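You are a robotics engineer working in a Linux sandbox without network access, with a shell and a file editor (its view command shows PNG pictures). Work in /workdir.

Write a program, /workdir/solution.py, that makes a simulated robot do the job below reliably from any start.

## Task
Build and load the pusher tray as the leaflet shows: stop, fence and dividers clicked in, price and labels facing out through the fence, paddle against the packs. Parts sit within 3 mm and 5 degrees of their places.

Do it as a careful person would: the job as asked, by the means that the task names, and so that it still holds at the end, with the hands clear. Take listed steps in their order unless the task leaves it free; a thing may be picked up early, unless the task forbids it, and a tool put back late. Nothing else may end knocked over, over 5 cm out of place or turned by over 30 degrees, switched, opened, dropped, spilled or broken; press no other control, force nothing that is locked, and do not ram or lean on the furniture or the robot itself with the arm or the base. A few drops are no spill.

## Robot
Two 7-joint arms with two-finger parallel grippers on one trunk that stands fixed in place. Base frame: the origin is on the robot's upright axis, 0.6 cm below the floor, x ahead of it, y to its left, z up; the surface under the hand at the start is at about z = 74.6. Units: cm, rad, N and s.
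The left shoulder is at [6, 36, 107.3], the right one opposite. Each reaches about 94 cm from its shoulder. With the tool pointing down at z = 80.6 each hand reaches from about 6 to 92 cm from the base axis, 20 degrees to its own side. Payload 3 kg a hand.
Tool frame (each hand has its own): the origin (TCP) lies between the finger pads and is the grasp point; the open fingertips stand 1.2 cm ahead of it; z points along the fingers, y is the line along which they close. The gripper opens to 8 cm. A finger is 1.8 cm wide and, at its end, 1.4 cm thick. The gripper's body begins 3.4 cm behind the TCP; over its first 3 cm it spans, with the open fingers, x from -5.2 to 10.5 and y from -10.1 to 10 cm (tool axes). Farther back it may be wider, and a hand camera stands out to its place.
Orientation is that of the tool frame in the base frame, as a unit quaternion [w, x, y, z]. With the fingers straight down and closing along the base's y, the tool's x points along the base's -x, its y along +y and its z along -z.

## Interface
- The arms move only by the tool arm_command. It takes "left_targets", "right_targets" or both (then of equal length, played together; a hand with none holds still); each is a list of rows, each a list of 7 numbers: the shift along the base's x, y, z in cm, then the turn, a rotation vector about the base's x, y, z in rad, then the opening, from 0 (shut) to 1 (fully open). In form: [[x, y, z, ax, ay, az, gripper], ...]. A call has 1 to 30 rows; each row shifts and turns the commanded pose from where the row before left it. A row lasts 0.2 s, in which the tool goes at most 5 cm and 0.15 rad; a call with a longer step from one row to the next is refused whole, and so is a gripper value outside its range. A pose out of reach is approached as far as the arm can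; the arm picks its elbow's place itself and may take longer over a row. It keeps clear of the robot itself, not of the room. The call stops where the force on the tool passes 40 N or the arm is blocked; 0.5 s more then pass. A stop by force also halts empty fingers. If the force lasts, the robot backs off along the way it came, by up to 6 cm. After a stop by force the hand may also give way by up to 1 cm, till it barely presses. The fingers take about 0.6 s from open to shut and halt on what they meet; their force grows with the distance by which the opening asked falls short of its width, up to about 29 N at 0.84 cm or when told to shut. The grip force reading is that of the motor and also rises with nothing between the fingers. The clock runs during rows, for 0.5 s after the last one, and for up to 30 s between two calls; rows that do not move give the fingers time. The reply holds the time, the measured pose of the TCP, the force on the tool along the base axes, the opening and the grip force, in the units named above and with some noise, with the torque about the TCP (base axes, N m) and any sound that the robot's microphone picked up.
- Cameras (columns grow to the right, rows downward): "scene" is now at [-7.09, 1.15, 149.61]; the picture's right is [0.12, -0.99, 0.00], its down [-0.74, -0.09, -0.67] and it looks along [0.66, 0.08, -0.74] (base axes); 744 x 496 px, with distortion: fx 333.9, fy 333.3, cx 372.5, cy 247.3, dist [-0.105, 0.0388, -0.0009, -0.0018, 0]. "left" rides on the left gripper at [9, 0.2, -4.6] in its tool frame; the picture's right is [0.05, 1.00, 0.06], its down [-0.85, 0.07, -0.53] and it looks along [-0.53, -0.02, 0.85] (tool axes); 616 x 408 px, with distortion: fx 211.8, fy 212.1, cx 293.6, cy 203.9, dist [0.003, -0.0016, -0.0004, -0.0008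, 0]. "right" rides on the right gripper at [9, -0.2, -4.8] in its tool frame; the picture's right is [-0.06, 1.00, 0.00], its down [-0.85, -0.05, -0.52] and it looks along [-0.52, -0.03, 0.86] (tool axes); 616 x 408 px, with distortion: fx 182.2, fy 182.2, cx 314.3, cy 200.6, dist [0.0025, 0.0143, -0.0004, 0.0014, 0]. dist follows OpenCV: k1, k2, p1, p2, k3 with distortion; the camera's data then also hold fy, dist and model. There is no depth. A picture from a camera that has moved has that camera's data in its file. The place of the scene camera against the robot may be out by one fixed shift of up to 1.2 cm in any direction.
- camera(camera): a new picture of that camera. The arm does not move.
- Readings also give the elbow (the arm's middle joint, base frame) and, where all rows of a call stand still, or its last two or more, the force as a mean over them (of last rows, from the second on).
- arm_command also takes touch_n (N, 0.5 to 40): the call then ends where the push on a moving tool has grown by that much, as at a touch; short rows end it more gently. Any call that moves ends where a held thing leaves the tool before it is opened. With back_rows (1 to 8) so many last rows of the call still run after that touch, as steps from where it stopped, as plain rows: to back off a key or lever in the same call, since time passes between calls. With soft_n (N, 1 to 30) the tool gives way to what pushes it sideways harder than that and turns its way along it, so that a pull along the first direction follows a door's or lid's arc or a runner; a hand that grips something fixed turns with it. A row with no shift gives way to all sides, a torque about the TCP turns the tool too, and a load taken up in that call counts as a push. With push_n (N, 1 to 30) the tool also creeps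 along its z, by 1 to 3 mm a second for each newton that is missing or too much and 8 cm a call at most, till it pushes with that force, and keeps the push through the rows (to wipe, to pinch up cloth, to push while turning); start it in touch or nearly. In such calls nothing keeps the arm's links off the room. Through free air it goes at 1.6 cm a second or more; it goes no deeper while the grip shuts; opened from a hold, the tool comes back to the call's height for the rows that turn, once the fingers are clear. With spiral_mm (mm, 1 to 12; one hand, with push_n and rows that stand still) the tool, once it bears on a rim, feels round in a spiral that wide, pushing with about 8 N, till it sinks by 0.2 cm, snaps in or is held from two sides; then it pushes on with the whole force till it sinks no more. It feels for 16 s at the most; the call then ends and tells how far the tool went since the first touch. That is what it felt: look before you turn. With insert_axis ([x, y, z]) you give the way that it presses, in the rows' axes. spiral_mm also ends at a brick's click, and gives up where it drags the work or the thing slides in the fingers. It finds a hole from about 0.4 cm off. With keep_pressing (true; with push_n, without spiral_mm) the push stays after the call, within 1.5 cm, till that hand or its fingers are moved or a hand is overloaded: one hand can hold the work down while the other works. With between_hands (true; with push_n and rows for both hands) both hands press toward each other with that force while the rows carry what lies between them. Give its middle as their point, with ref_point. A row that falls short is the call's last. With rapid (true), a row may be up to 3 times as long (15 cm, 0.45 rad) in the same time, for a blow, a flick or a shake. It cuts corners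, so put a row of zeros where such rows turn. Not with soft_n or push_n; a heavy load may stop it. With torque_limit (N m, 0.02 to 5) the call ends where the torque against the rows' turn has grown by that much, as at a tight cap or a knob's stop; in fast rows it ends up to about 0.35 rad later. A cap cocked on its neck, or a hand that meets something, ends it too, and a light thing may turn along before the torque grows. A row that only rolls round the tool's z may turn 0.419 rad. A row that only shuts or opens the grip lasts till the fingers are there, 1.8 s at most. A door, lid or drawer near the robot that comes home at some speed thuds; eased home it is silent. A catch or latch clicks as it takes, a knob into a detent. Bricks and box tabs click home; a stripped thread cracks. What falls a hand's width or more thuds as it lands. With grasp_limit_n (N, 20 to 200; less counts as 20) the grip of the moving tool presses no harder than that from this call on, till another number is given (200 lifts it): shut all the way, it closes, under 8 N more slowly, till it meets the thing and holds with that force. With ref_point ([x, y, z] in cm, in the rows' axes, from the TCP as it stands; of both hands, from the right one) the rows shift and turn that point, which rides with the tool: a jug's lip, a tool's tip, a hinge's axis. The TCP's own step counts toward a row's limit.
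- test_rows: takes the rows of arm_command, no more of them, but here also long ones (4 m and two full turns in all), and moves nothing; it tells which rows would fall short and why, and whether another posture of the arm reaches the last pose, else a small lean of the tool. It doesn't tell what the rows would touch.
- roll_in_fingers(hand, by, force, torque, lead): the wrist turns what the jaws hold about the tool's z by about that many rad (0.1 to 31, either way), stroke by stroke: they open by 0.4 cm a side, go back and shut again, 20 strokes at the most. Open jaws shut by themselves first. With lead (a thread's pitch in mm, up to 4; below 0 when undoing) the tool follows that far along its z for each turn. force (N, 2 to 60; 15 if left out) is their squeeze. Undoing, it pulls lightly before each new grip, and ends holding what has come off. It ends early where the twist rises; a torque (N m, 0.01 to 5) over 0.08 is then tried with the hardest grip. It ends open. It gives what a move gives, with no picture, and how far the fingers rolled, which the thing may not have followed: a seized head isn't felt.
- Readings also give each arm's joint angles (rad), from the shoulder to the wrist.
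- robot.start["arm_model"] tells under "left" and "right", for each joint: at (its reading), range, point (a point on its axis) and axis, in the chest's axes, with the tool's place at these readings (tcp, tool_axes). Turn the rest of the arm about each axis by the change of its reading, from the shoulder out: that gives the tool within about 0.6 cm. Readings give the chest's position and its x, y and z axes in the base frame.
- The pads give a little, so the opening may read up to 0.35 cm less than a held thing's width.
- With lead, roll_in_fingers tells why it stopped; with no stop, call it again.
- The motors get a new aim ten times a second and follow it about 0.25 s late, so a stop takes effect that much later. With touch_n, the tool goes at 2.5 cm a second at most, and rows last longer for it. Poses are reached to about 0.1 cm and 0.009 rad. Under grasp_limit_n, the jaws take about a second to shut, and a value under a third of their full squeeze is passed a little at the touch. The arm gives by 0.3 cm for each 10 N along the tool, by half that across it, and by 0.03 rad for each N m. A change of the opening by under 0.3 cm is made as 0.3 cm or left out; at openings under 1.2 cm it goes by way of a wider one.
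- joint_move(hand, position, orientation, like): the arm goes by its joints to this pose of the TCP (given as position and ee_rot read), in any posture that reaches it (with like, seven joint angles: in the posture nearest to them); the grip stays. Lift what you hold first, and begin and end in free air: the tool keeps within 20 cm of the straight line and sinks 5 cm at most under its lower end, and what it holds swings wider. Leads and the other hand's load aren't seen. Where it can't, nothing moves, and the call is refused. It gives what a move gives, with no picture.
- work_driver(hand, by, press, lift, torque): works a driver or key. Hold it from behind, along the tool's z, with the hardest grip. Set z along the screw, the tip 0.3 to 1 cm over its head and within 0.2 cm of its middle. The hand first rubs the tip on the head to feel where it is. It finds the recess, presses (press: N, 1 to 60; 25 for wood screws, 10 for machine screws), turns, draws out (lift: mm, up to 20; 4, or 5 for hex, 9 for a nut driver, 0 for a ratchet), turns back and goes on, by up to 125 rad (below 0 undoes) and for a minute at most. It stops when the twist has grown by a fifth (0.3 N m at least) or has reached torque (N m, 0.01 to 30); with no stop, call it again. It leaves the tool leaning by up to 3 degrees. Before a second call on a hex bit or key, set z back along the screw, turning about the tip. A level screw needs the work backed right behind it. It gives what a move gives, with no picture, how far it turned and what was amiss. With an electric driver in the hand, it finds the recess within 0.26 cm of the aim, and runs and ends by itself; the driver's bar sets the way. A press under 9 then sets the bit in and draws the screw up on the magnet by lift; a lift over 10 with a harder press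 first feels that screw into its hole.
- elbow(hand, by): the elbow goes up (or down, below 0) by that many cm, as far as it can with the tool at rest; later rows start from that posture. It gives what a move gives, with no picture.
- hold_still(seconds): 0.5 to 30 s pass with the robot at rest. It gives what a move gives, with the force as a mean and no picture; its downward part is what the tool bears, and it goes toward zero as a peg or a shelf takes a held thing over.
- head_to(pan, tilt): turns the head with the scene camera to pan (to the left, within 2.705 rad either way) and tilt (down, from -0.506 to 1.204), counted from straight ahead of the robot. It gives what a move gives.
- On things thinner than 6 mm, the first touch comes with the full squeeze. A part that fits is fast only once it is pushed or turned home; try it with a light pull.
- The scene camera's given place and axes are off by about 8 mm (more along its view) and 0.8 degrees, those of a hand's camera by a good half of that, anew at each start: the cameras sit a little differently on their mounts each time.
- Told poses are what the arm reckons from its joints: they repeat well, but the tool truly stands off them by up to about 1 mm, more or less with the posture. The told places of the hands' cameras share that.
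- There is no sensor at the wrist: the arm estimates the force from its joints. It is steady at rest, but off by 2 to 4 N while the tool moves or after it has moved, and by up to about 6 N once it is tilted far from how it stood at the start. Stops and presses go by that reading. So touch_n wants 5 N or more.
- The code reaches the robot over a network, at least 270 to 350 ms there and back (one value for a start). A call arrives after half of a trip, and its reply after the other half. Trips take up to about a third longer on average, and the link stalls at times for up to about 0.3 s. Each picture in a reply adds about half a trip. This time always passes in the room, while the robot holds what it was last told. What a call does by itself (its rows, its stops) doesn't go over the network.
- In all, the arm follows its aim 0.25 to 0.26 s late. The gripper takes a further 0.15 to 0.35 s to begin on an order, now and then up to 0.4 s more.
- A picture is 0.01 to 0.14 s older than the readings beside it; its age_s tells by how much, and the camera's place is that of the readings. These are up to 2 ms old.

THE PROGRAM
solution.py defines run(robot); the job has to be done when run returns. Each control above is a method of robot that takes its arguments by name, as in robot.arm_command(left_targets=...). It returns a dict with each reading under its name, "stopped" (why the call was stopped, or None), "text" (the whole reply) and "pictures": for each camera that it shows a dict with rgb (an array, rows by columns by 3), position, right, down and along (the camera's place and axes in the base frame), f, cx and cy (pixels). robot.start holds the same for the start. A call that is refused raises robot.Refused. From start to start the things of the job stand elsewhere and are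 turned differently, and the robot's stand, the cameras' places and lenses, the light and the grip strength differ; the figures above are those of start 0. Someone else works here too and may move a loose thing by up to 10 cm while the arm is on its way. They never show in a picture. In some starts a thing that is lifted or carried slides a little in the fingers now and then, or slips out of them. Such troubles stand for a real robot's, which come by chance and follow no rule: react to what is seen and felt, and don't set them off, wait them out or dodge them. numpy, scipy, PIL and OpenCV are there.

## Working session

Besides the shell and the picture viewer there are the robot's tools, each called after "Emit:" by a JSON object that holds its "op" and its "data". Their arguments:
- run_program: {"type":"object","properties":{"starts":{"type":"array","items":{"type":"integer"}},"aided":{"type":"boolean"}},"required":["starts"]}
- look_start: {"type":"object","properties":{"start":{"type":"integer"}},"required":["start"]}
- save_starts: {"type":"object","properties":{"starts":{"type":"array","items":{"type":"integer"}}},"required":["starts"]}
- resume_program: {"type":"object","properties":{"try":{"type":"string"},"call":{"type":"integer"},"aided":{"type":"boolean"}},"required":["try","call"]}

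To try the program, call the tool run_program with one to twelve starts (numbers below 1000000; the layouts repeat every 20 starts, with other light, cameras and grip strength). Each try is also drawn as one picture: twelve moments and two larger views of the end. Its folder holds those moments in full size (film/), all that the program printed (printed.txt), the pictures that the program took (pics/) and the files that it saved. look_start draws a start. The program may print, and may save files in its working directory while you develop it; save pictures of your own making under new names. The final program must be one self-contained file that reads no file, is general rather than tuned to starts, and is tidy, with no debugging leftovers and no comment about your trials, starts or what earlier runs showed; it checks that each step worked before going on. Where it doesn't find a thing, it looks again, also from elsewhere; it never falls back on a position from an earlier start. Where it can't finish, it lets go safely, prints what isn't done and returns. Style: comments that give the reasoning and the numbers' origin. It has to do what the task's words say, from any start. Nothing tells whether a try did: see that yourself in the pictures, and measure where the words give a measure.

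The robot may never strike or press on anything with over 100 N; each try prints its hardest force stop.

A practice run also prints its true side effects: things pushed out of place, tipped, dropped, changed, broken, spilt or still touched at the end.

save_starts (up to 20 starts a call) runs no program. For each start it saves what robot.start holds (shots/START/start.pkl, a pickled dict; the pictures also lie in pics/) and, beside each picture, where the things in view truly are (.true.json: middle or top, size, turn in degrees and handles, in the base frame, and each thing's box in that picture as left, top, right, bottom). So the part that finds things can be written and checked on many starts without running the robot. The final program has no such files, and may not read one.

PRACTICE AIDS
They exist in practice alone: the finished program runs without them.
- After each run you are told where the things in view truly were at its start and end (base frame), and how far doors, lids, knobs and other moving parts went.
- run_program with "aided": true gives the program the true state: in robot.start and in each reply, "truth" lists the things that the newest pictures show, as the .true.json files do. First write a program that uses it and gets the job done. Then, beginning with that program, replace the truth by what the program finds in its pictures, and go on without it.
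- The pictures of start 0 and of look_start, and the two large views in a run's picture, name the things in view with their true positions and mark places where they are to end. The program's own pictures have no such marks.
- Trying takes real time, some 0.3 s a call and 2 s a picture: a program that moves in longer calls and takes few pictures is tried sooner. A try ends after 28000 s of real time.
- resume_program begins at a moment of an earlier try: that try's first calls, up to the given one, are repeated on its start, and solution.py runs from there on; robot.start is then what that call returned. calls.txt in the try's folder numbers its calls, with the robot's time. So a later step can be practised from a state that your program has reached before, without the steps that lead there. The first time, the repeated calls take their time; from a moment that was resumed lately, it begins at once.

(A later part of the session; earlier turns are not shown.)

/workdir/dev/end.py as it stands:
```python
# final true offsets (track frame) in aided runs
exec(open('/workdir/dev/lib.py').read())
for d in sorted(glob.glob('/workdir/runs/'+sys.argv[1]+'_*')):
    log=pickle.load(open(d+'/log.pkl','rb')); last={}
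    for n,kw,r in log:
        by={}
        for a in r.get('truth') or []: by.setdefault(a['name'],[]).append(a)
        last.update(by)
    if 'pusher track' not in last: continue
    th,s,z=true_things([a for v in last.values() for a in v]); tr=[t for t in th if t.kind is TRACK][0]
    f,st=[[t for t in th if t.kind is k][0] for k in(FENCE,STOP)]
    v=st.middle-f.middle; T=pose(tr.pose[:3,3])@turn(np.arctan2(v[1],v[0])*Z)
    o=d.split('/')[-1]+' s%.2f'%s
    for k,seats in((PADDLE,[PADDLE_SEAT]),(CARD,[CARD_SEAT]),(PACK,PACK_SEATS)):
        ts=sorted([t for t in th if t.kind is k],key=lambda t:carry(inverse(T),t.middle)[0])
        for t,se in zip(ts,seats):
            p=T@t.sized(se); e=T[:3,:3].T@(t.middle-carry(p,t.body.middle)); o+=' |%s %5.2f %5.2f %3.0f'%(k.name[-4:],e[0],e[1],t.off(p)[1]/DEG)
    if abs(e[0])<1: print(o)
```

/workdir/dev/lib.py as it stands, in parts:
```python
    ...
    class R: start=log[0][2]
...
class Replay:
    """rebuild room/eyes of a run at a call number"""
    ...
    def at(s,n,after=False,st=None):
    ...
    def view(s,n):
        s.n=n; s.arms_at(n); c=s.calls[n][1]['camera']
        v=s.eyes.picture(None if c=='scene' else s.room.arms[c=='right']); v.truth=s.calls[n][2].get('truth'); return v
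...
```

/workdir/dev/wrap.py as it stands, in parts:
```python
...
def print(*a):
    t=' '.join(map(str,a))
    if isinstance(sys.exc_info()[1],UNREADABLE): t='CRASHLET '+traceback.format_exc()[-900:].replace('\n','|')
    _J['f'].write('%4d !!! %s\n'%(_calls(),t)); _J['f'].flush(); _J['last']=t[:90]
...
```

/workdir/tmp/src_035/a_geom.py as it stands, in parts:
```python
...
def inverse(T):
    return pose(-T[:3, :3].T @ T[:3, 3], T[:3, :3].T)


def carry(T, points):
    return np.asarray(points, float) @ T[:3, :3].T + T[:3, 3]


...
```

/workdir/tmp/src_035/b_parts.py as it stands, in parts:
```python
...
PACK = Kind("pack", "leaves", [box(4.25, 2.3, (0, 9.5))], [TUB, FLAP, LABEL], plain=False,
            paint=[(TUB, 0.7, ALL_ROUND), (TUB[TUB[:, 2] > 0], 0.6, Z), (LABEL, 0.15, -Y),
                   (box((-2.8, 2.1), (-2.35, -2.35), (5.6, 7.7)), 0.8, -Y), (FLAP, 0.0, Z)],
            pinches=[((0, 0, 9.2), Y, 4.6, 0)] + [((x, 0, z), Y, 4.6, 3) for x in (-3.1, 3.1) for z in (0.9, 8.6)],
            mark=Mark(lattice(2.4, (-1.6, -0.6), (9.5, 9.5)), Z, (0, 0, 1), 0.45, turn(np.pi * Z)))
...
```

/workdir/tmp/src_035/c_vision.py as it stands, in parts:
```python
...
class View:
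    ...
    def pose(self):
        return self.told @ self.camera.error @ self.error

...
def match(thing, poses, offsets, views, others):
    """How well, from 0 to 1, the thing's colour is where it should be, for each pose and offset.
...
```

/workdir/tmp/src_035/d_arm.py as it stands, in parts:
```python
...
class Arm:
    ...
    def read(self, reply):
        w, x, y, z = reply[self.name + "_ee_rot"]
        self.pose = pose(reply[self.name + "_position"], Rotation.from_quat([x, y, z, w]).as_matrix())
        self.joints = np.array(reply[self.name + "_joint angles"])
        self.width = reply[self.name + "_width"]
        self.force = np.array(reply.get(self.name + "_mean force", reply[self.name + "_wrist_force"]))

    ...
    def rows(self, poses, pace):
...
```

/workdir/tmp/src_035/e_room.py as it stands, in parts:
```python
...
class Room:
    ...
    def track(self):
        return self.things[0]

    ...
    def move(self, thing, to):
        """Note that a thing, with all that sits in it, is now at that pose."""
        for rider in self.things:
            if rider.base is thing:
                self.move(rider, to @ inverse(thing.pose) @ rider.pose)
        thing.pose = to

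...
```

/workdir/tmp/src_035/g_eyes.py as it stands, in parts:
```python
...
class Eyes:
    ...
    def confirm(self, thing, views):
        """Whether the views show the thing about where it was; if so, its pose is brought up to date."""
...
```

View /workdir/tmp/m.png

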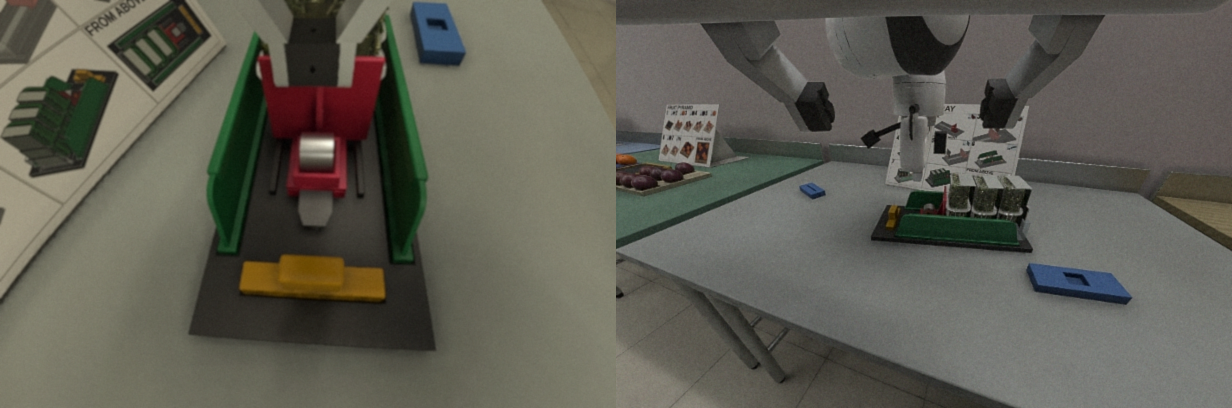

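```bash
cd /workdir && sed -n '/STEP load_front/,/STEP inspect/p' runs/036_start203/notes.txt | grep "track" | sed 's/  */ /g' | cut -c1-100; sed -n 104,135p src/b_parts.py; grep -n "^FENCE = " -A6 src/b_parts.py; grep -n "    def " src/g_eyes.py
```

```text
 535 1099 confirm track sup 0.69 moved 0.21 0.1 err(0.09 0.28 0.02|0 t0) 0.79 0.00
 558 1138 confirm track sup 0.70 moved 0.07 0.2 err(0.03 0.29 0.02|0 t0) 0.77 0.00
 574 1173 confirm track sup 0.82 moved 0.21 0.1 err(0.14 0.10 0.02|0 t0) 0.87 0.00
 596 1210 confirm track sup 0.81 moved 0.01 0.0 err(0.14 0.09 0.02|0 t0) 0.86 0.00
 613 1247 confirm track sup 0.90 moved 0.08 0.2 err(0.06 0.09 0.03|0 t0) 0.90 0.00
 630 1280 confirm track sup 0.88 moved 0.01 0.0 err(0.06 0.09 0.03|0 t0) 0.89 0.00
 639 1300 confirm track sup 0.90 moved 0.02 0.2 err(0.06 0.11 0.03|0 t0) 0.91 0.00
 647 1318 confirm track sup 0.81 moved 0.02 0.0 err(0.06 0.09 0.03|0 t0) 0.87 0.00
 647 1318 confirm track sup 0.81 moved 0.00 0.0 err(0.06 0.09 0.03|0 t0) 0.87 0.00
 650 1323 confirm track sup 0.85 moved 0.02 0.0 err(0.07 0.11 0.03|0 t0) 0.89 0.00
 650 1323 confirm track sup 0.86 moved 0.00 0.0 err(0.07 0.11 0.03|0 t0) 0.89 0.00
 653 1326 confirm track sup 0.84 moved 0.01 0.0 err(0.07 0.12 0.03|0 t0) 0.89 0.00
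 653 1326 confirm track sup 0.84 moved 0.00 0.0 err(0.07 0.12 0.03|0 t0) 0.89 0.00
 659 1336 confirm track sup 0.85 moved 0.06 0.1 err(0.10 0.07 0.03|0 t0) 0.90 0.00
CARD_HOLDER = Kind("card holder", "blue", [box(4.5, 2, (0, 1.6))],
                   pinches=[((x, 0, 1.7), Y, 4.0, 0) for x in (-4, -3, 3, 4)])
# The leaflet leans back by 30 degrees from the middle of its lower edge. Its nine drawings are
# given as (y, z, half width, half height, darkness).
LEANING = turn(30 * DEG * Y)
PAGE = carry(LEANING, box((0, 0.2), 20.6, (0.1, 31.2)))
DRAWINGS = [(12.7, 22.7, 4.5, 1.7, 1.0), (0.5, 22.7, 3.9, 1.6, 0.5), (-13.5, 21, 4.9, 1.6, 0.45),
            (13, 13, 3.9, 1.6, 0.45), (-1.9, 12.7, 3.5, 1.6, 0.45), (-12.7, 13.8, 3.2, 2.4, 0.7),
            (13.8, 4.8, 2.5, 1.9, 0.8), (-0.3, 5.1, 4.9, 2.5, 1.0), (-14, 4.9, 6.1, 2.5, 0.9)]
LEAFLET = Kind("leaflet", "print", [np.vstack([PAGE * 1.03 - 0.5 * X, box((0, 19.5), 21.4, (0, 0.3))])], [PAGE],
               [(PAGE, 0.0, -X)] + [(carry(LEANING, box(0, width, height) + (0, y, z)), shade, -X)
                                    for y, z, width, height, shade in DRAWINGS],
               plain=False, blot=7.0, spacing=1.0)


SPRING_IN_HOLDER, CARD_IN_HOLDER = shift(z=2.0), shift(z=0.4)

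# Where the leaflet puts each part, in the track's frame: x runs from the fence to the rear.
FACING_OUT = turn(-90 * DEG * Z)
SLAB_TOP, SOCKET_FLOOR, LANE_FLOOR = 1.2, 0.6, 1.95
PADDLE_ENTRY = shift(11.7, 0, SLAB_TOP)     # 0.7 behind the rail's end
PADDLE_BACK = shift(8.3, 0, SLAB_TOP)       # 0.2 before the stop, which leaves room for fingers between the packs
PADDLE_SEAT = shift(3.35, 0, SLAB_TOP)      # 0.2 ahead of the drawing, which leaves air between it and the packs
SPRING_IN_PADDLE = shift(0.85, 0, 2.5)
FENCE_SEAT, STOP_SEAT = shift(-13.8, 0, SOCKET_FLOOR), shift(11.8, 0, SOCKET_FLOOR)
CARD_SEAT = FENCE_SEAT @ shift(z=1.4) @ FACING_OUT
DIVIDER_SEATS = [shift(-1.2, y, SOCKET_FLOOR) for y in (5.4, -5.4)]
PACK_SEATS = [shift(x, 0, LANE_FLOOR) @ FACING_OUT for x in (-10.85, -6.05, -1.35)]
PACK_PITCH, PACK_TO_PADDLE = 4.6, 4.8       # between their middles when they touch
# Where fingertips push the paddle. They push low down, or it would tilt and jam: on its cup; on its plate,
# just so high that the hand passes over the dividers; and on its spring, just above the stop.
ON_CUP, ON_PLATE, ON_SPRING = (2.5, 0, 1.4), (-2.5, 0, 2.2), (2.0, 0, 3.1)
78:FENCE = Kind("fence", "clear", [box(0.6, 4, (0, 4.4))], ways=TWO_WAYS,
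79-             paint=[(box(0.6, 4, (0, 4.4)), 0.4, ALL_ROUND), (box(0.15, 3.1, (1.4, 4.4)), 0.8, ALL_ROUND)],
80-             pinches=[((0, y, z), X, 1.2, 0.1 * abs(y)) for y in (-1.5, 0, 1.5) for z in (1.2, 3.2)]
81-             + [((x, y, 2.2), Z, 4.4, 0.02 * abs(y)) for x in (-1.1, 1.1) for y in (-3, -1.5, 0, 1.5, 3)],
82-             mark=Mark(lattice(0, 2.6, (3.35, 4.05)), X, (-1, 0, 1), 0.04, shift(z=4.4) @ turn(np.pi * Y)))
83-STOP = Kind("stop", "yellow", [box(0.8, 4, (0, 1.4)), box(0.8, 1.6, (1.4, 3.4))],
84-            [box(0.76, 3.96, (0.04, 1.36)), box(0.76, 1.56, (1.36, 3.36))], ways=TWO_WAYS,
16:    def __init__(self, robot, room):
22:    def picture(self, arm=None):
30:    def area(self, middle, half_x, half_y, step=0.6):
33:    def look(self, arm, points, bearings, elevation, distance, unlike=()):
69:    def hidden(self, points, eye, own_balls, arm):
84:    def sweep(self, arm, sights):
93:    def nearer_arm(self, point):
96:    def views_of_table(self, round_):
107:    def find_track_and_leaflet(self):
122:    def find_leaflet(self, spots, views):
136:    def calibrate(self, round_):
164:    def find_parts(self, views):
192:    def search(self, thing, area, views, fallen=False, least=FOUND):
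224:    def confirm(self, thing, views):
245:    def strayed(self, view):
257:    def locate(self, thing):
283:    def search_nests(self, thing, views):
300:    def find_lost(self):
314:    def read_card(self, card):
328:    def watch(self, arm, thing, unlike=()):
337:    def views_at_hand(self, arm, thing):
340:    def fit_load(self, arm, start, give, views, with_track=False):
350:    def likeliest_slide(self, arm, unmoved, views):
368:    def measure_load(self, arm, views, with_track):
```

```bash
cd /workdir && sed -n '1,95p;192,393p' src/g_eyes.py
```

```text
# ---------------------------------------------------------------------------------------------
# Looking: where to hold the cameras, and keeping the room's things up to date
# ---------------------------------------------------------------------------------------------

FOUND = 0.5         # the least merit of a thing that is really there
SUPPORTED = 0.4     # the least edge support of a thing that is where it was expected
ROUGHLY = spread((2, 2, 0), (0, 0, 0.2), 0.07)
FROM_AFAR = 12, 8, 5, 3, 2, 2       # reaches for a fit that may begin a centimetre or so off
TRACK_FREEDOM = spread((0.3, 0.3, 0.01), (0.0003, 0.0003, 0.03))
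# How much a part can shift and turn where it sits, along its own axes.
PLAY = {PADDLE: ((0.5, 0.05, 0.02), (0.002, 0.002, 0.01)), SPRING: (0.1, 0.01),
        CARD: ((0.1, 0.05, 0.005), (0.02, 0.005, 0.01)), PACK: ((0.3, 0.3, 0.03), (0.005, 0.005, 0.05))}


class Eyes:
    def __init__(self, robot, room):
        self.robot, self.room = robot, room
        pictures = robot.start["pictures"]
        self.cameras = {name: Camera(name, picture) for name, picture in pictures.items()}
        self.mounts = {arm: inverse(arm.pose) @ told_pose(pictures[arm.name]) for arm in room.arms}

    def picture(self, arm=None):
        """A view from that arm's camera, or from the scene camera."""
        name = arm.name if arm else "scene"
        picture = self.robot.camera(camera=name)["pictures"][name]
        balls = [a.balls(a.pose, a.joints, a.width) for a in self.room.arms]
        return View(self.cameras[name], picture, [(centres[0], radii) for centres, radii in balls],
                    self.area(self.room.footing.mean(axis=0) - 4 * X, 23, 42, 2).reshape(-1, 3))

    def area(self, middle, half_x, half_y, step=0.6):
        return grid((*middle[:2], self.room.table), half_x, half_y, step)

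    def look(self, arm, points, bearings, elevation, distance, unlike=()):
        """A view of the points, as nearly as can be along one of the bearings, that steep and from that far.

        It is taken from another side than the views given as unlike.
        """
        room, points = self.room, np.reshape(points, (-1, 3))
        bearing, steep, extra, nod = np.reshape(np.meshgrid(
            bearings[0] + np.arange(0, 360, 18) * DEG, np.arange(elevation % 12 + 18, 90, 12) * DEG,
            (0, 6, 13, 22), (0, 20 * DEG)), (4, -1))
        level = np.c_[np.cos(bearing), np.sin(bearing), 0 * bearing]
        sight, along = [level * np.cos(a)[:, None] - np.outer(np.sin(a), Z) for a in (steep, steep + nod)]
        eyes = np.tile(np.eye(4), (len(level), 1, 1))
        eyes[:, :3] = np.stack([np.cross(Z, level), np.cross(along, np.cross(Z, level)), along,
                                points.mean(axis=0) - sight * (distance + extra)[:, None]], axis=2)
        tools = eyes @ inverse(self.mounts[arm])
        joints, strain = arm.postures(tools)
        off_bearing = np.arccos(np.cos(np.subtract.outer(bearing, bearings)).max(axis=1))
        costs = 2 * strain + off_bearing / (25 * DEG) + abs(steep / DEG - elevation) / 14 + extra / 8 + nod
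        for T in arm.shunned:
            costs += 3 * (np.linalg.norm((tools - T)[:, :3, 3], axis=1) < 6)
        for view in unlike:
            costs += 8 * ramp(np.linalg.norm(sight - unit(points.mean(axis=0) - view.eye), axis=1), 0.9, 0.3)
        choices = []
        for number in np.argsort(costs):
            if np.isinf(costs[number]) or len(choices) > 5 and costs[number] > sorted(choices)[5][0]:
                break
            if room.passing_gaps(arm, tools[[number]], joints[[number]])[0] > 2.5:
                hidden = self.hidden(points, eyes[number], arm.balls(tools[number], joints[number], OPEN), arm)
                choices.append((costs[number] + 8 * hidden.mean(), number))
        if not arm.load:
            arm.opening = OPEN
        for _, number in sorted(choices)[:6]:
            if room.travel(arm, tools[number]):
                return self.picture(arm)
        return None

    def hidden(self, points, eye, own_balls, arm):
        """Which points a camera at that pose would not see for the arms or the things."""
        other, place = self.room.other(arm), eye[:3, 3]
        rays, far = unit(points - place), np.linalg.norm(points - place, axis=1)
        hidden = np.zeros(len(points), bool)
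        for centres, radii in (own_balls, other.balls(other.pose, other.joints, other.width)):
            ahead = rays @ (centres[0] - place).T
            across = ((centres[0] - place) ** 2).sum(axis=1) - ahead ** 2
            hidden |= ((across < radii ** 2) & (ahead > 2.5) & (ahead < far[:, None])).any(axis=1)
        for thing in self.room.things:
            if thing.gap(points).min() > 0.05:      # not the one that is being looked at
                back = inverse(thing.pose)
                hidden |= thing.body.hides(carry(back, place), carry(back, points), 0)
        return hidden

    def sweep(self, arm, sights):
        """Views for rows of (point, bearing outward from the shoulder's, elevation, distance), in degrees."""
        self.room.park(self.room.other(arm))
        views = []
        for point, bearing, elevation, distance in sights:
            out = point - arm.shoulder
            views.append(self.look(arm, point, [np.arctan2(out[1], out[0]) + bearing * DEG * arm.side], elevation, distance))
        return [view for view in views if view]

    def nearer_arm(self, point):
        return min(self.room.arms, key=lambda arm: np.linalg.norm(point - arm.shoulder))

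    def search(self, thing, area, views, fallen=False, least=FOUND):
        """Seek a thing in an area of the table. Tells whether it was found, with at least that merit.

        Mostly it lies on its usual face; else on another; and if it fell, maybe on or against other things.
        """
        room, rests = self.room, thing.kind.rests
        usual = rests[int(thing.kind in (FENCE, STOP))]
        others = room.besides(thing)
        found = find(thing, [usual], area, views, others)
        if thing.kind is not TRACK and (fallen or not found or found[0].merit < 0.6):
            for rest in rests:
                for candidate in find(thing, [rest], area, views, others) if rest is not usual else ():
                    candidate.merit -= 0 if fallen else 0.1
                    found.append(candidate)
        if fallen and thing.kind is not TRACK:
            raised = [candidate for rest in rests for candidate in find(thing, [rest], area + LOW * Z, views, others)]
            for candidate in ranked(found)[:5] + ranked(raised)[:3]:
                for start in (candidate, tumbled(candidate, views, others)):
                    tilted = measure(start, views, others, ANYHOW)
                    tilted.merit -= 0.03 if room.propped(tilted, others) else 0.2   # a freer fit is always a little better
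                    found.append(tilted)
        for candidate in found:     # what fell may have gone into a socket, which the shapes leave out
            candidate.merit -= room.clashes(candidate, others) * (0.08 if fallen else 1)
            candidate.merit += 0.02 * fallen * candidate.pose[2, :3] @ thing.pose[2, :3]     # in doubt, the same side is up
        best = next((candidate for candidate in ranked(found) if candidate.support > 0.3), None)    # colour alone deceives
        note("search", thing, best)  # DEV
        if not best or best.merit < least:
            return False
        thing.base = None
        room.move(thing, best.pose)
        return True

    def confirm(self, thing, views):
        """Whether the views show the thing about where it was; if so, its pose is brought up to date."""
        if not views or thing.base and not self.confirm(thing.base, views):
            return False
        if thing.kind is TRACK:
            freedom = TRACK_FREEDOM
        elif thing.base:
            freedom = spread(*PLAY.get(thing.kind, (0.1, 0.01)), frame=thing.pose)
        else:
            freedom = ON_TABLE
        seen = measure(thing, views, self.room.things, freedom, (6, 4, 3, 2) if thing.base else (10, 6, 4, 3, 2))
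        if thing.kind is TRACK and seen.support < 0.76:     # its long edges also fit if it has slid along itself
            slid = ranked(measure(seen.moved(seen.pose @ shift(x)), views, self.room.besides(thing))
                          for x in np.arange(-9, 9.1, 1.5))[0]
            seen = slid if slid.merit > seen.merit + 0.04 and apart(slid.pose, seen.pose)[0] > 0.3 else seen
        note("confirm", thing, seen, seen.merit, facing(seen, views, self.room.besides(thing)))  # DEV
        if seen.support < SUPPORTED or thing.kind is SPRING and thing.base and covering(seen, views, self.room.besides(thing)) < 0:
            return False
        self.room.move(thing, seen.pose)
        return True

    def strayed(self, view):
        """The loose things that this view should show well, and does not."""
        room = self.room
        for thing in room.things:
            if not thing.base and thing.kind not in (LEAFLET, TRACK, SPRING, CARD) and not room.holder(thing):
                others, points = room.besides(thing), carry(thing.pose, thing.look.points[::4])
                clear = sample(view.uncovered(others, thing.kind.colour), view.project(points)).mean()
                if clear > 0.8 and unit(view.eye - thing.middle)[2] > 0.45:
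                    if agreement(thing, [view], others) < 0.25:
                        note("STRAYED", thing, None, agreement(thing, [view], others))  # DEV
                        yield thing

    def locate(self, thing):
        """Find a thing that is not where it was: first from close above that place, then on the whole table.

        Gives the views in which it was found.
        """
        around = np.r_[thing.middle[:2], self.room.table + 2]
        for round_ in range(4):
            if round_ < 2:
                views = self.sweep(self.nearer_arm(around), [(around, bearing + 40 * round_, elevation, 28) for bearing, elevation
                                                             in ((-60, 50), (0, 85), (0, 42), (60, 50))])
                area = self.area(around, 18, 18)
            else:
                views, area = self.views_of_table(round_ - 2), self.area(self.room.track.middle, 34, 56)
            if not views:
                continue
            if thing.base:
                near, carrier = best_views(thing.middle, views), thing.carrier
                if (self.confirm(carrier, near) or self.search(carrier, area, views)) and self.confirm(thing, near):
                    return views
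            # Of the spring's colour there is only its hub to see.
            if self.search(thing, area, views, fallen=True, least=FOUND - 0.08 * (thing.kind is SPRING) - 0.02 * round_):
                return views
            if self.search_nests(thing, views):
                return views
        raise Trouble(f"the {thing.kind.name} is nowhere to be seen")

    def search_nests(self, thing, views):
        """Tells whether the spring or the card has fallen into its holder or its seat, where little of it shows."""
        room = self.room
        nests = {SPRING: [(SPRING_HOLDER, SPRING_IN_HOLDER), (PADDLE, SPRING_IN_PADDLE)],
                 CARD: [(CARD_HOLDER, CARD_IN_HOLDER), (TRACK, CARD_SEAT)]}
        for (kind, seat), way in itertools.product(nests.get(thing.kind, ()), TWO_WAYS):
            base = room.of_kind(kind)[0]
            guess = thing.moved(base.pose @ thing.sized(seat) @ way)
            guess.base, near, others = base, best_views(guess.middle, views), room.besides(thing)
            fit({guess: spread(*PLAY[thing.kind], frame=guess.pose)}, near or views, others)
            note("nest", thing, guess, (covering if thing.kind is SPRING else facing)(guess, near, others))  # DEV
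            if guess.support > SUPPORTED and (covering(guess, near, others) > 0 if thing.kind is SPRING
                                              else agreement(guess, near, others) > 0.4):
                thing.pose, thing.base = guess.pose, base
                return True
        return False

    def find_lost(self):
        """Find what has gone astray, and see whether it has shoved its neighbours."""
        room, done = self.room, []
        while room.lost:
            thing = room.lost[-1]
            views = self.locate(thing)
            done.append(thing)
            for other in room.besides(thing):
                loose = not other.base and not room.holder(other) and other.kind is not LEAFLET
                if loose and other not in done and other.gap(thing.middle) < thing.body.radius + 5:
                    if not self.confirm(other, views):
                        room.lost.append(other)
            room.lost = [other for other in room.lost if other not in done]

    def read_card(self, card):
        """Look at one of the card's faces, to see which is the printed one. Tells whether the card is there."""
        arm = self.nearer_arm(card.middle)
        self.room.park(self.room.other(arm))
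        bearings = np.arctan2(card.pose[1, 1], card.pose[0, 1]) + np.array([0, np.pi])
        for _ in range(3):
            view = self.look(arm, carry(card.pose, card.look.points[::6]), bearings, 40, 18)
            if not view or not self.confirm(card, [view]):
                return False
            if facing(card, [view], self.room.besides(card)) > 0.2:
                break
            arm.shunned.append(arm.pose)
        return True

    def watch(self, arm, thing, unlike=()):
        """A hand's own camera sees a flat part edge on; so the other hand looks at its face, if it can."""
        bearings = np.arctan2(arm.pose[1, 1], arm.pose[0, 1]) + np.array([25, -25, 155, -155]) * DEG
        points = carry(thing.pose, thing.look.points[::max(1, len(thing.look.points) // 30)])
        view = self.look(self.room.other(arm), points, bearings, 35, 22, unlike)
        if arm.load:
            arm.check_load()
        return [view] if view else []

    def views_at_hand(self, arm, thing):
        return self.watch(arm, thing) + [self.picture(arm)]

    def fit_load(self, arm, start, give, views, with_track=False):
        """Copies of the load and the track, fitted to the views; the load may slide by about give from its start."""
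        load, track = arm.load.moved(start), self.room.track.moved(self.room.track.pose)
        turning = give / 4 * (load.kind is not SPRING)      # it is round, so that its turn neither shows nor matters
        slip = spread((give, 0.05, give), (0.015, turning, 0.015), frame=arm.pose)
        slip[:3, 3:6] = np.cross(slip[3:6, 3:6].T, (start - arm.pose)[:3, 3]).T     # it turns about the pads
        others = [t for t in self.room.things[1:] if t is not arm.load]
        fit({load: slip, track: TRACK_FREEDOM} if with_track else {load: slip}, views, others, (7, 4, 3, 2, 2))
        return load, track

    def likeliest_slide(self, arm, unmoved, views):
        """A copy of the load where it best fits the views if it has slid away from the unmoved pose."""
        load = arm.load
        turned = [arm.pose @ turn(angle * (load.kind is not SPRING) * Y) @ arm.hold for angle in np.arange(-15, 16) * 6 * DEG]
        # Its colour finds it from far off; its edges, from within half a centimetre.
        offsets = lattice(3, 0, 3) @ arm.pose[:3, :3].T
        scores = match(load, turned, offsets, views, [t for t in self.room.things if t is not load])
        number, offset = np.unravel_index(scores.argmax(), scores.shape)
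        starts = [pose(offsets[offset]) @ turned[number]]
        starts += [pose(arm.pose[:3, :3] @ (0.9 * x, 0, 0.9 * z)) @ T for x in range(-5, 6) for z in range(-5, 6)
                   for T in (turned[15:16] if (x + z) % 2 or max(abs(x), abs(z)) > 2 else turned[13:18:2])]
        fits = [self.fit_load(arm, T, 0.45, views)[0] for T in [load.pose, *filter(arm.could_hold, starts)]]
        for slid in fits:       # long slides are rare, and upward ones rarer
            distance, angle = slid.off(unmoved.pose)
            doubt = 0.01 * distance + np.clip(0.15 * (slid.middle - unmoved.middle)[2], 0, 0.1)
            slid.merit = slid.support - doubt if distance > 0.35 or angle > 5 * DEG else 0
        return ranked(fits)[0]

    def measure_load(self, arm, views, with_track):
        """See how the load sits in the fingers, in which it may have slid. Tells whether it was seen.

        While that is in doubt, views from other sides are added. The track is measured in the same
        views, so that errors of the cameras' poses cancel.
        """
        room, load = self.room, arm.load
        for count in range(1, 4):
            unmoved = self.fit_load(arm, load.pose, 0.15, views)[0]
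            slid = self.likeliest_slide(arm, unmoved, views)
            lead = unmoved.support + 0.06 / count - slid.merit        # most loads don't slide
            seen = unmoved if lead > 0 else slid
            note("weigh", load, seen, unmoved.support, slid.support, len(views))  # DEV
            if count == 3 or seen.support > 0.52 and (lead > 0.1 or lead < -0.1 and count > 1):
                break
            views += [new for new in self.watch(arm, load, views) if all(apart(new.pose, old.pose)[0] > 2 for old in views)]
        seen, track = self.fit_load(arm, seen.pose, 0.15, views, with_track)
        note("load", load, seen, unmoved.support, track.support if with_track else 0)  # DEV
        if seen.support < SUPPORTED or with_track and track.support < SUPPORTED:
            return False
        if load.kind is CARD and facing(seen, views, room.besides(load)) < -0.2:
            seen.pose = seen.pose @ CARD.mark.flip
        arm.hold = inverse(arm.pose) @ seen.pose
        room.move(load, seen.pose)
        room.move(room.track, track.pose)
        return True
```

```bash
cd /workdir && grep -n "^def \|^class " src/c_vision.py | paste -sd' ' | cut -c1-900; sed -n '/^class Edges/,/^def match/p' src/c_vision.py | head -150
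```

```text
6:def ramp(value, none, full): 25:def tint(weights, rgb): 29:def sample(image, pixels, how=cv2.INTER_LINEAR): 36:class Camera: 60:def told_pose(picture): 65:class View: 145:def fill(image, pixels, value): 150:class Edges: 206:def spread(shifts, turns, growth=0.0, frame=np.eye(4)): 217:def fit(spreads, views, others=(), reaches=(7, 4, 3, 2, 2), cameras=()): 266:def match(thing, poses, offsets, views, others): 304:def agreement(thing, views, others): 308:def facing(thing, views, others): 325:def covering(spring, views, others): 338:def grid(centre, half_x, half_y, step): 343:def likely_spots(thing, height, area, views, others, count=4): 365:def best_views(point, views, count=5): 371:def guesses(thing, rests, spot, views, others, count=3): 389:def tumbled(thing, views, others): 402:def measure(thing, views, others, freedom=ON_TABLE, reaches=(8, 5, 3, 2, 2)): 415:def find(thing, rests, area,
class Edges:
    """The edges of a thing that a view should show, and where it does show them."""

    def __init__(self, view, thing, others, reach):
        look, eye = thing.look, carry(inverse(thing.pose), view.eye)
        points = carry(thing.pose, look.points)
        facing = (np.einsum("nfk,nk->nf", look.faces, eye - look.points) > 0).sum(axis=1)
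        shows = (facing > 0) & ~look.hides(eye, look.points, -0.01)
        shows &= view.sees(points, [t for t in others if t is not thing])
        self.points = points = points[shows]
        self.miss = self.weight = self.blur = np.zeros(0)
        if len(points) < 2:
            return
        pixels = view.project(points)
        along = unit(view.project(points + 0.01 * look.along[shows] @ thing.pose[:3, :3].T) - pixels)
        outward = view.project(points + 0.01 * look.faces[shows].sum(axis=1) @ thing.pose[:3, :3].T) - pixels
        across = along[:, ::-1] * [-1, 1]
        across *= np.where((across * outward).sum(axis=1, keepdims=True) < 0, -1, 1)
        contour = facing[shows] == 1
        outer = contour & (sample(view.outline([thing]), pixels + 3 * across) < 0.5)
        # Inner edges are easily mistaken: take them only from close by, and not hard by another.
        number = look.edge[shows]
        crowded = ((cdist(pixels, pixels) < 3) & (number[:, None] != number)).any(axis=1)
        sharp = np.einsum("nk,nk->n", *look.faces[shows].transpose(1, 0, 2)) < 0.5
        used = outer | (reach <= 5) & (contour | sharp & ~crowded)

        steps = np.arange(-reach - 2.5, reach + 2.6, 0.5)
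        strip = (pixels[:, None, None] + across[:, None, None] * steps[:, None, None]
                 + along[:, None, None] * np.arange(-3, 3.1, 1.5)[:, None])
        profile = sample(view.rgb, strip, cv2.INTER_CUBIC).mean(axis=2)
        slope = np.linalg.norm(profile[:, 5:-3] - profile[:, 3:-5], axis=2)
        before, peak, after = slope[:, :-2], slope[:, 1:-1], slope[:, 2:]
        far = np.linalg.norm(points - view.eye, axis=1, keepdims=True)
        trust = (peak >= before) * (peak > after) * (sample(view.depth, strip[:, 5:-5, 2], cv2.INTER_NEAREST) > far) * 1.0
        if thing.kind.plain:
            weights, _, full = COLOURS[thing.kind.colour][0]
            like = tint(weights, profile[outer]) / full
            trust[outer] *= ramp(like[:, :-10] - like[:, 10:], 0.1, 0.4)
        steps = steps[5:-5]
        best = np.arange(len(points)), (trust * np.sqrt(peak) * np.exp(-(steps / reach) ** 2)).argmax(axis=1)
        curve = np.minimum(before[best] - 2 * peak[best] + after[best], -1e-9)
        self.miss = (steps[best[1]] + 0.25 * (before[best] - after[best]) / curve)[used]
        self.weight = (trust[best] * ramp(peak[best], 0.004, 0.03))[used]
        self.points = points[used]
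        # How many pixels each point moves across its edge for a shift of 1 cm along x, y and z.
        self.lever = np.transpose([((view.project(points + 0.01 * axis) - pixels) * across).sum(axis=1) * 100
                                   for axis in (X, Y, Z)])[used]
        # From close by, the half millimetre by which a part differs from its model outweighs a pixel.
        self.blur = np.hypot(0.9, 0.06 * np.linalg.norm(self.lever, axis=1))

    def effect(self, pivot):
        """The same for a shift, a turn about the pivot and a growth from it."""
        arm = self.points - pivot
        return np.c_[self.lever, np.cross(arm, self.lever), (arm * self.lever).sum(axis=1)]


def spread(shifts, turns, growth=0.0, frame=np.eye(4)):
    """How far a pose may be off: shifts along, and turns about, a frame's axes."""
    return block_diag(frame[:3, :3] * shifts, frame[:3, :3] * turns, growth)


ON_TABLE = spread((1, 1, 0.03), (0.003, 0.003, 0.3))
ANYHOW = spread(1, 0.2)
CAMERA_SPREAD = np.array([0.5, 0.5, 0.8, 0.01, 0.01, 0.01])     # as the robot's description gives them
VIEW_SPREAD = np.array([0.03, 0.03, 0.03, 0.001, 0.001, 0.001])


def fit(spreads, views, others=(), reaches=(7, 4, 3, 2, 2), cameras=()):
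    """Move the things (the keys of spreads) till their edges lie on those in the views.

    The pose of each view may give a little, and so may the mounts of the cameras named. Each round
    seeks edges within so many pixels as reaches says. Each thing is left with its support, the
    share of its edges that were found, and its doubt, the covariance of its pose.
    """
    things = list(spreads)
    slots, size = {}, 0
    for owner in [*things, *views, *cameras]:
        slots[owner] = slice(size, size + (spreads[owner].shape[1] if owner in spreads else 6))
        size = slots[owner].stop
    for view in views:
        view.error = np.eye(4)
    total = np.zeros(size)
    for reach in reaches:
        found = {(v, t): Edges(v, t, [*others, *things], reach) for v in views for t in things}
        rows = [np.zeros((0, size))]
        for (view, thing), edges in found.items():
            rows.append(np.zeros((len(edges.miss), size)))
            if len(edges.miss):
                rows[-1][:, slots[thing]] = edges.effect(thing.pose[:3, 3]) @ spreads[thing]
                of_eye = -edges.effect(view.eye) @ spread(1, 1, frame=view.pose)[:, :6]
                rows[-1][:, slots[view]] = of_eye * VIEW_SPREAD
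                if view.camera in cameras:
                    rows[-1][:, slots[view.camera]] = of_eye * CAMERA_SPREAD
        J = np.vstack(rows)
        miss, weight, blur = np.hstack([[edges.miss, edges.weight, edges.blur] for edges in found.values()])
        step = np.zeros(size)
        for tolerance in reach * np.array([0.8, 0.6, 0.45, 0.35, 0.3, 0.3, 0.3]):
            weighted = J.T * (weight * (2 / reach / blur / (1 + ((miss - J @ step) / (tolerance * blur)) ** 2)) ** 2)
            doubt = np.linalg.inv(weighted @ J + np.eye(size))
            step = doubt @ (weighted @ miss - total)
        total += step
        for thing in things:
            change = spreads[thing] @ step[slots[thing]]
            thing.pose = stepped(thing.pose, change)
            if change[6]:
                thing.resize(thing.scale * (1 + change[6]))
        for owner in [*views, *cameras]:
            change = step[slots[owner]] * (VIEW_SPREAD if owner in views else CAMERA_SPREAD)
            owner.error = owner.error @ stepped(np.eye(4), change)
    owners = np.repeat([things.index(t) for _, t in found], [len(edges.miss) for edges in found.values()])
    hits = weight * np.exp(-((miss - J @ step) / (0.8 * blur)) ** 2)
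    for number, thing in enumerate(things):
        thing.support = hits[owners == number].sum() / ((owners == number).sum() + 10)
        thing.doubt = spreads[thing] @ doubt[slots[thing], slots[thing]] @ spreads[thing].T


def match(thing, poses, offsets, views, others):
```

```bash
cd /workdir && cat > tmp/t43.py <<'E'
exec(open('/workdir/dev/lib.py').read())
import re
for d in sorted(sum([glob.glob('/workdir/runs/%s_*'%k) for k in('018','033','036')],[])):
    st=pickle.load(open(d+'/states.pkl','rb'))[-1][4]['things'][0]; A=st[2][:3,:3].T; rows=[]; step=''
    for l in open(d+'/notes.txt'):
        if 'STEP' in l: step=l.split()[3]
        m=re.match(r'\s*(\d+)\s+\d+ confirm\s+track\s+sup (\S+).*err\((\S+) (\S+) (\S+)\|',l)
        if m and float(m.group(2))>.4: rows.append((int(m.group(1)),float(m.group(2)),*(A@np.array(m.groups()[2:],float)),step))
    E=np.array([r[2:5] for r in rows]); med=np.median(E,axis=0)
    print(d.split('/')[-1][:3]+':'+d.split('start')[-1],'s%.3f'%st[1],med,' '.join('%d:%s(%.2f,%.2f)'%(r[0],r[5][:10],r[1],r[2]-med[0]) for r in {r[0]:r for r in rows}.values() if abs(r[2]-med[0])>.13)[:200])
E
OMP_NUM_THREADS=1 python tmp/t43.py; grep -n "^TRACK = " -A8 src/b_parts.py; OMP_NUM_THREADS=1 python dev/end.py 018;  OMP_NUM_THREADS=1 python dev/end.py 033
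```

```text
018:0 s0.980 [ 0.04  0.03 -0.05] 
018:1 s0.975 [ 0.01  0.03 -0.03] 
018:10 s0.954 [-0.07 -0.04 -0.02] 
018:12 s0.986 [-0.01 -0.01 -0.07] 
018:17 s0.958 [ 0.1   0.   -0.15] 682:click_in(0.90,-0.13) 727:fit_card(0.82,-0.15) 744:fit_card(0.82,-0.13) 760:click_in(0.76,-0.18)
018:2 s0.978 [-0.05 -0.01  0.01] 
018:4 s1.074 [ 0.01 -0.07 -0.04] 
018:5 s1.016 [ 0.09  0.03 -0.07] 353:click_in(0.41,-0.49)
018:6 s1.068 [-0.11  0.03  0.01] 
018:8 s0.935 [ 0.06 -0.01 -0.07] 
018:9 s1.060 [-0.02  0.01 -0.15] 
033:10 s0.954 [-0.07  0.   -0.04] 
033:2 s0.978 [-0.03 -0.02  0.02] 
033:3 s1.069 [ 0.07 -0.02  0.11] 
033:6 s1.068 [-0.06  0.    0.02] 
033:7 s1.030 [-0.09 -0.   -0.07] 
033:8 s0.935 [ 0.06  0.01 -0.08] 
036:203 s1.068 [ 0.08 -0.04  0.03] 535:load_front(0.69,0.17) 558:load_front(0.70,0.19)
036:204 s1.075 [-0.04 -0.1   0.02] 
036:205 s1.016 [-0.01  0.01 -0.06] 
64:TRACK = Kind("track", "dark",
65-             [box(15, 6.6, (0, 1.2)), box((-12.9, 6), 3.2, (1.2, 1.95)), rail((1.2, 1.95))],
66-             [SLAB, rail((1.65, 1.95))], [(SLAB, 1.0, ALL_ROUND), (rail((1.95,)), 0.1, Z)], blot=4.0)
67-PADDLE = Kind("paddle", "red",
68-              [box((-2.5, -2.1), 3.6, (1.0, 7.2)), box(2.5, 2, (0, 1.2)), box((-0.9, 2.5), 1.5, (1.2, 2.4))],
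69-              pinches=[((-2.3, 0, 6.7), X, 0.4, 0), ((-2.3, 2.6, 5.5), X, 0.4, 1), ((-2.3, -2.6, 5.5), X, 0.4, 1),
70-                       ((1.5, 0, 2.75), Y, 3.0, 0.5), ((1.5, 0, 1.6), Y, 4.0, 1)])
71-SPRING = Kind("spring", "red", [box(1.3, 1, 1.3)],
72-              [[(1.3 * np.cos(a), y, 1.3 * np.sin(a)) for a in np.arange(20) * 18 * DEG for y in (-1, 1)]],
018_start0 s0.98 |ddle  0.23 -0.02   0 |card  0.07  0.01   0 |pack -0.01 -0.02   0 |pack  0.21 -0.01   0 |pack  0.12  0.04   0
018_start1 s0.97 |ddle  0.19  0.03   0 |card -0.05  0.02   0 |pack -0.09 -0.05   0 |pack  0.20 -0.07   0 |pack  0.10  0.00   0
018_start10 s0.95 |ddle  0.11 -0.04   1 |card  0.12 -0.04   0 |pack  0.11 -0.05   0 |pack  0.15  0.01   1 |pack -0.02 -0.00   1
018_start12 s0.99 |ddle  0.10 -0.05   0 |card  0.01 -0.02   1 |pack  0.01 -0.07   1 |pack  0.17  0.01   0 |pack  0.03 -0.12   0
018_start17 s0.96 |ddle  0.09 -0.01   0 |card  0.03 -0.07   0 |pack  0.07  0.02   0 |pack  0.11  0.04   0 |pack  0.05  0.00   0
018_start2 s0.98 |ddle  0.20  0.02   0 |card  0.02 -0.05   1 |pack  0.10 -0.10   1 |pack  0.14 -0.07   0 |pack  0.03  0.09   0
018_start4 s1.07 |ddle  0.21  0.01   1 |card  0.08  0.08   0 |pack -0.00 -0.01   1 |pack  0.18  0.00   1 |pack  0.11  0.08   1
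018_start8 s0.94 |ddle  0.06  0.03   2 |card  0.01  0.16   0 |pack -0.05  0.07   1 |pack -0.14 -0.04   3 |pack -0.24  0.04   3
018_start9 s1.06 |ddle  0.12 -0.04   0 |card -0.00 -0.04   0 |pack  0.03 -0.07   0 |pack  0.12 -0.04   0 |pack  0.02 -0.06   0
033_start10 s0.95 |ddle  0.21 -0.04   1 |card  0.03  0.01   0 |pack  0.02  0.02   0 |pack  0.15 -0.01   1 |pack  0.08 -0.12   1
033_start2 s0.98 |ddle -0.01  0.02   0 |card -0.11  0.01   0 |pack  0.00 -0.13   0 |pack -0.01 -0.00   0 |pack -0.11 -0.01   0
033_start3 s1.07 |ddle  0.08 -0.06   1 |card  0.04 -0.04   0 |pack  0.08  0.10   1 |pack  0.12 -0.08   1 |pack  0.01 -0.00   1
033_start7 s1.03 |ddle  0.06 -0.00   0 |card -0.01 -0.01   0 |pack  0.25  0.18   0 |pack  0.02 -0.05   0 |pack -0.11  0.01   0
```

```bash
cd /workdir && python - <<'E'
import cv2,glob,json,numpy as np
fs=sorted(glob.glob('/workdir/runs/035_start203/pics/*.png'),key=lambda f:int(f.split('/')[-1].split('_')[0]))
print([f.split('/')[-1][:-4] for f in fs[-34:]])
ims=[]
for f in fs[-26:-14]:
    c=json.load(open(f[:-3]+'json')); p=np.array([73.6,-7,82])-c['position']; z=p@c['along']; u=c['cx']+c['f']*(p@c['right'])/z; v=c['cy']+c['f']*(p@c['down'])/z
    k=-300/(30*c['f']/z); im=cv2.warpAffine(cv2.imread(f),np.array([[k,0,150-k*u],[0,k,150-k*v]]),(300,300),flags=cv2.INTER_CUBIC); im=(255*(im/255)**.7).astype(np.uint8)
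    cv2.putText(im,f.split('/')[-1][:-4],(3,14),0,.5,(255,255,0),1); ims.append(im)
cv2.imwrite('/workdir/tmp/m.png',np.vstack([np.hstack(ims[i:i+4]) for i in(0,4,8)]))
E
```

```text
['626_left', '629_left', '641_right', '642_left', '664_left', '665_right', '671_right', '684_left', '685_right', '707_left', '708_right', '714_left', '726_right', '727_left', '749_left', '750_right', '757_right', '758_left', '765_right', '766_left', '768_left', '769_right', '771_left', '772_right', '777_left', '778_right', '779_left', '780_right', '781_left', '782_right', '783_left', '784_right', '785_left', '786_right']
```

View /workdir/tmp/m.png

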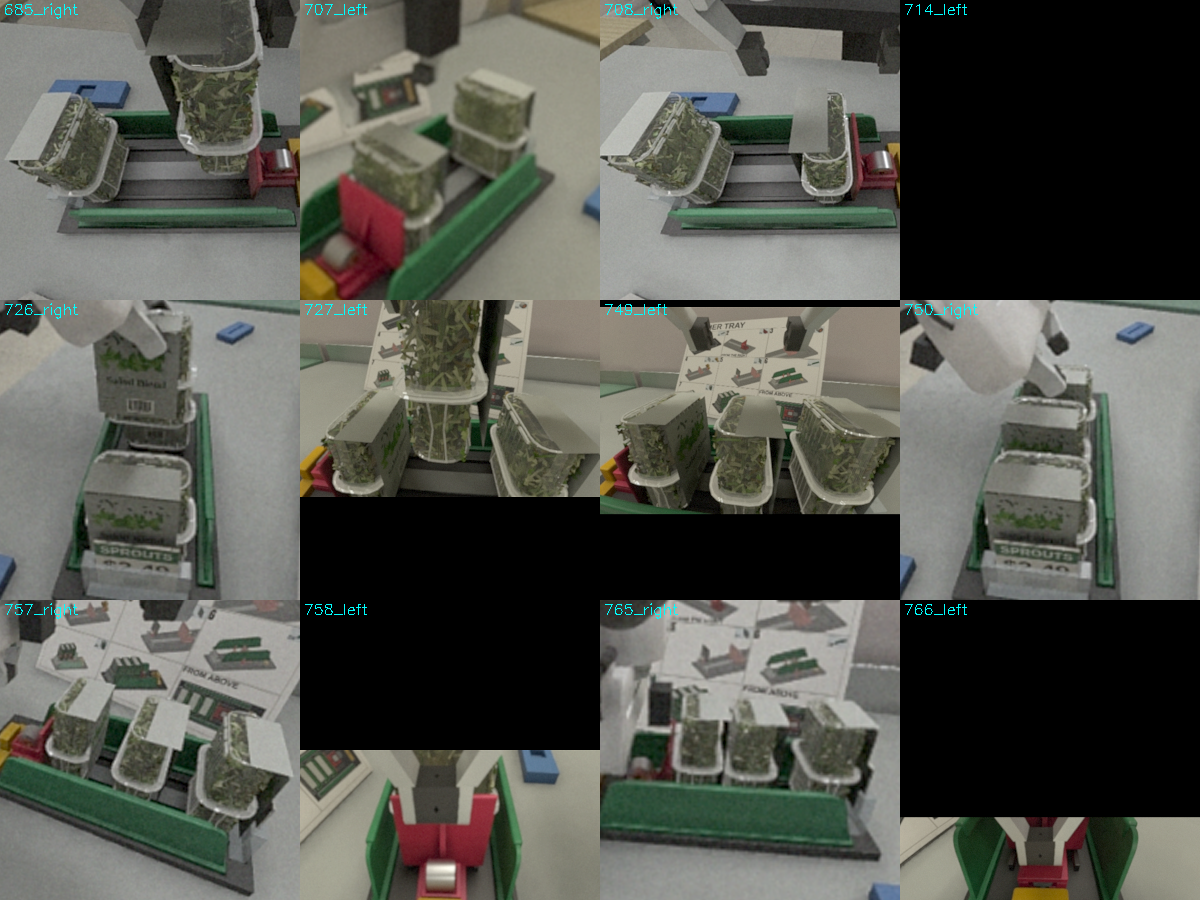

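```bash
cd /workdir && sed -n '/^def measure/,/^def find/p' src/c_vision.py; cat > tmp/t44.py <<'E'
exec(open('/workdir/dev/lib.py').read())
from multiprocessing import Pool
def one(d):
    r=Replay(d); out=[]; trk=None
    for x in r.states:
        if x[2]!='check': continue
        n=x[1]; R=r.at(n,False,x); th=R.things[x[3]]
        if th.kind is not PACK: continue
        ks=[]; k=n
        while r.calls[k][0]=='camera' and len(ks)<2 and r.calls[k][1] not in [r.calls[j][1] for j in ks]: ks.append(k); k-=1
        views=[r.view(k) for k in ks]; good=th.pose.copy(); T=R.track.pose.copy(); s=''
        for off in((0,.6),(0,-.6),(.4,0),(-.4,0)):
            R.move(R.track,T); th.pose=pose(T[:3,:3]@(*off,0))@good
            ok=r.eyes.confirm(th,views); e=carry(inverse(R.track.pose),th.middle)-carry(inverse(T)@good,th.body.middle)
            out.append((ok,np.linalg.norm(e[:2]),any(y[2]=='STEP inspect' and y[1]<n for y in r.states)))
    return out
with Pool(2) as p: O=np.array(sum(p.map(one,sorted(sum([glob.glob('/workdir/runs/%s_*'%k) for k in('018','033','036')],[]))),[]),float).reshape(-1,4,3)
for insp in(0,1):
    o=O[O[:,0,2]==insp]; print('inspect' if insp else 'load',len(o),'unseen',(1-o[...,0]).mean(axis=0),'fooled(>half left)',(o[...,0]*(o[...,1]>[.3,.3,.2,.2])).mean(axis=0),'median left',np.median(o[...,1],axis=0))
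E
time OMP_NUM_THREADS=1 python tmp/t44.py
```

```text
def measure(thing, views, others, freedom=ON_TABLE, reaches=(8, 5, 3, 2, 2)):
    """A copy of the thing fitted to the views, with a merit: about the mean of edge support and colour match."""
    thing, others = thing.moved(thing.pose), [other for other in others if other is not thing]
    fit({thing: freedom}, views, others, reaches)
    if facing(thing, views, others) < -0.2:
        thing.pose = thing.pose @ thing.sized(thing.kind.mark.flip)
        fit({thing: freedom}, views, others, reaches)
    thing.merit = (thing.support + agreement(thing, views, others)) / 2
    if thing.kind.mark:
        thing.merit += 0.1 * (facing(thing, views, others) - 0.5)
    return thing


def find(thing, rests, area, views, others, freedom=ON_TABLE):
load 47 unseen [0.   0.   0.02 0.02] fooled(>half left) [0.13 0.09 0.28 0.23] median left [0.03 0.03 0.11 0.03]
inspect 62 unseen [0.02 0.02 0.03 0.05] fooled(>half left) [0.39 0.48 0.24 0.1 ] median left [0.16 0.29 0.03 0.03]
real	0m39.425s
user	1m7.669s
sys	0m0.397s
```

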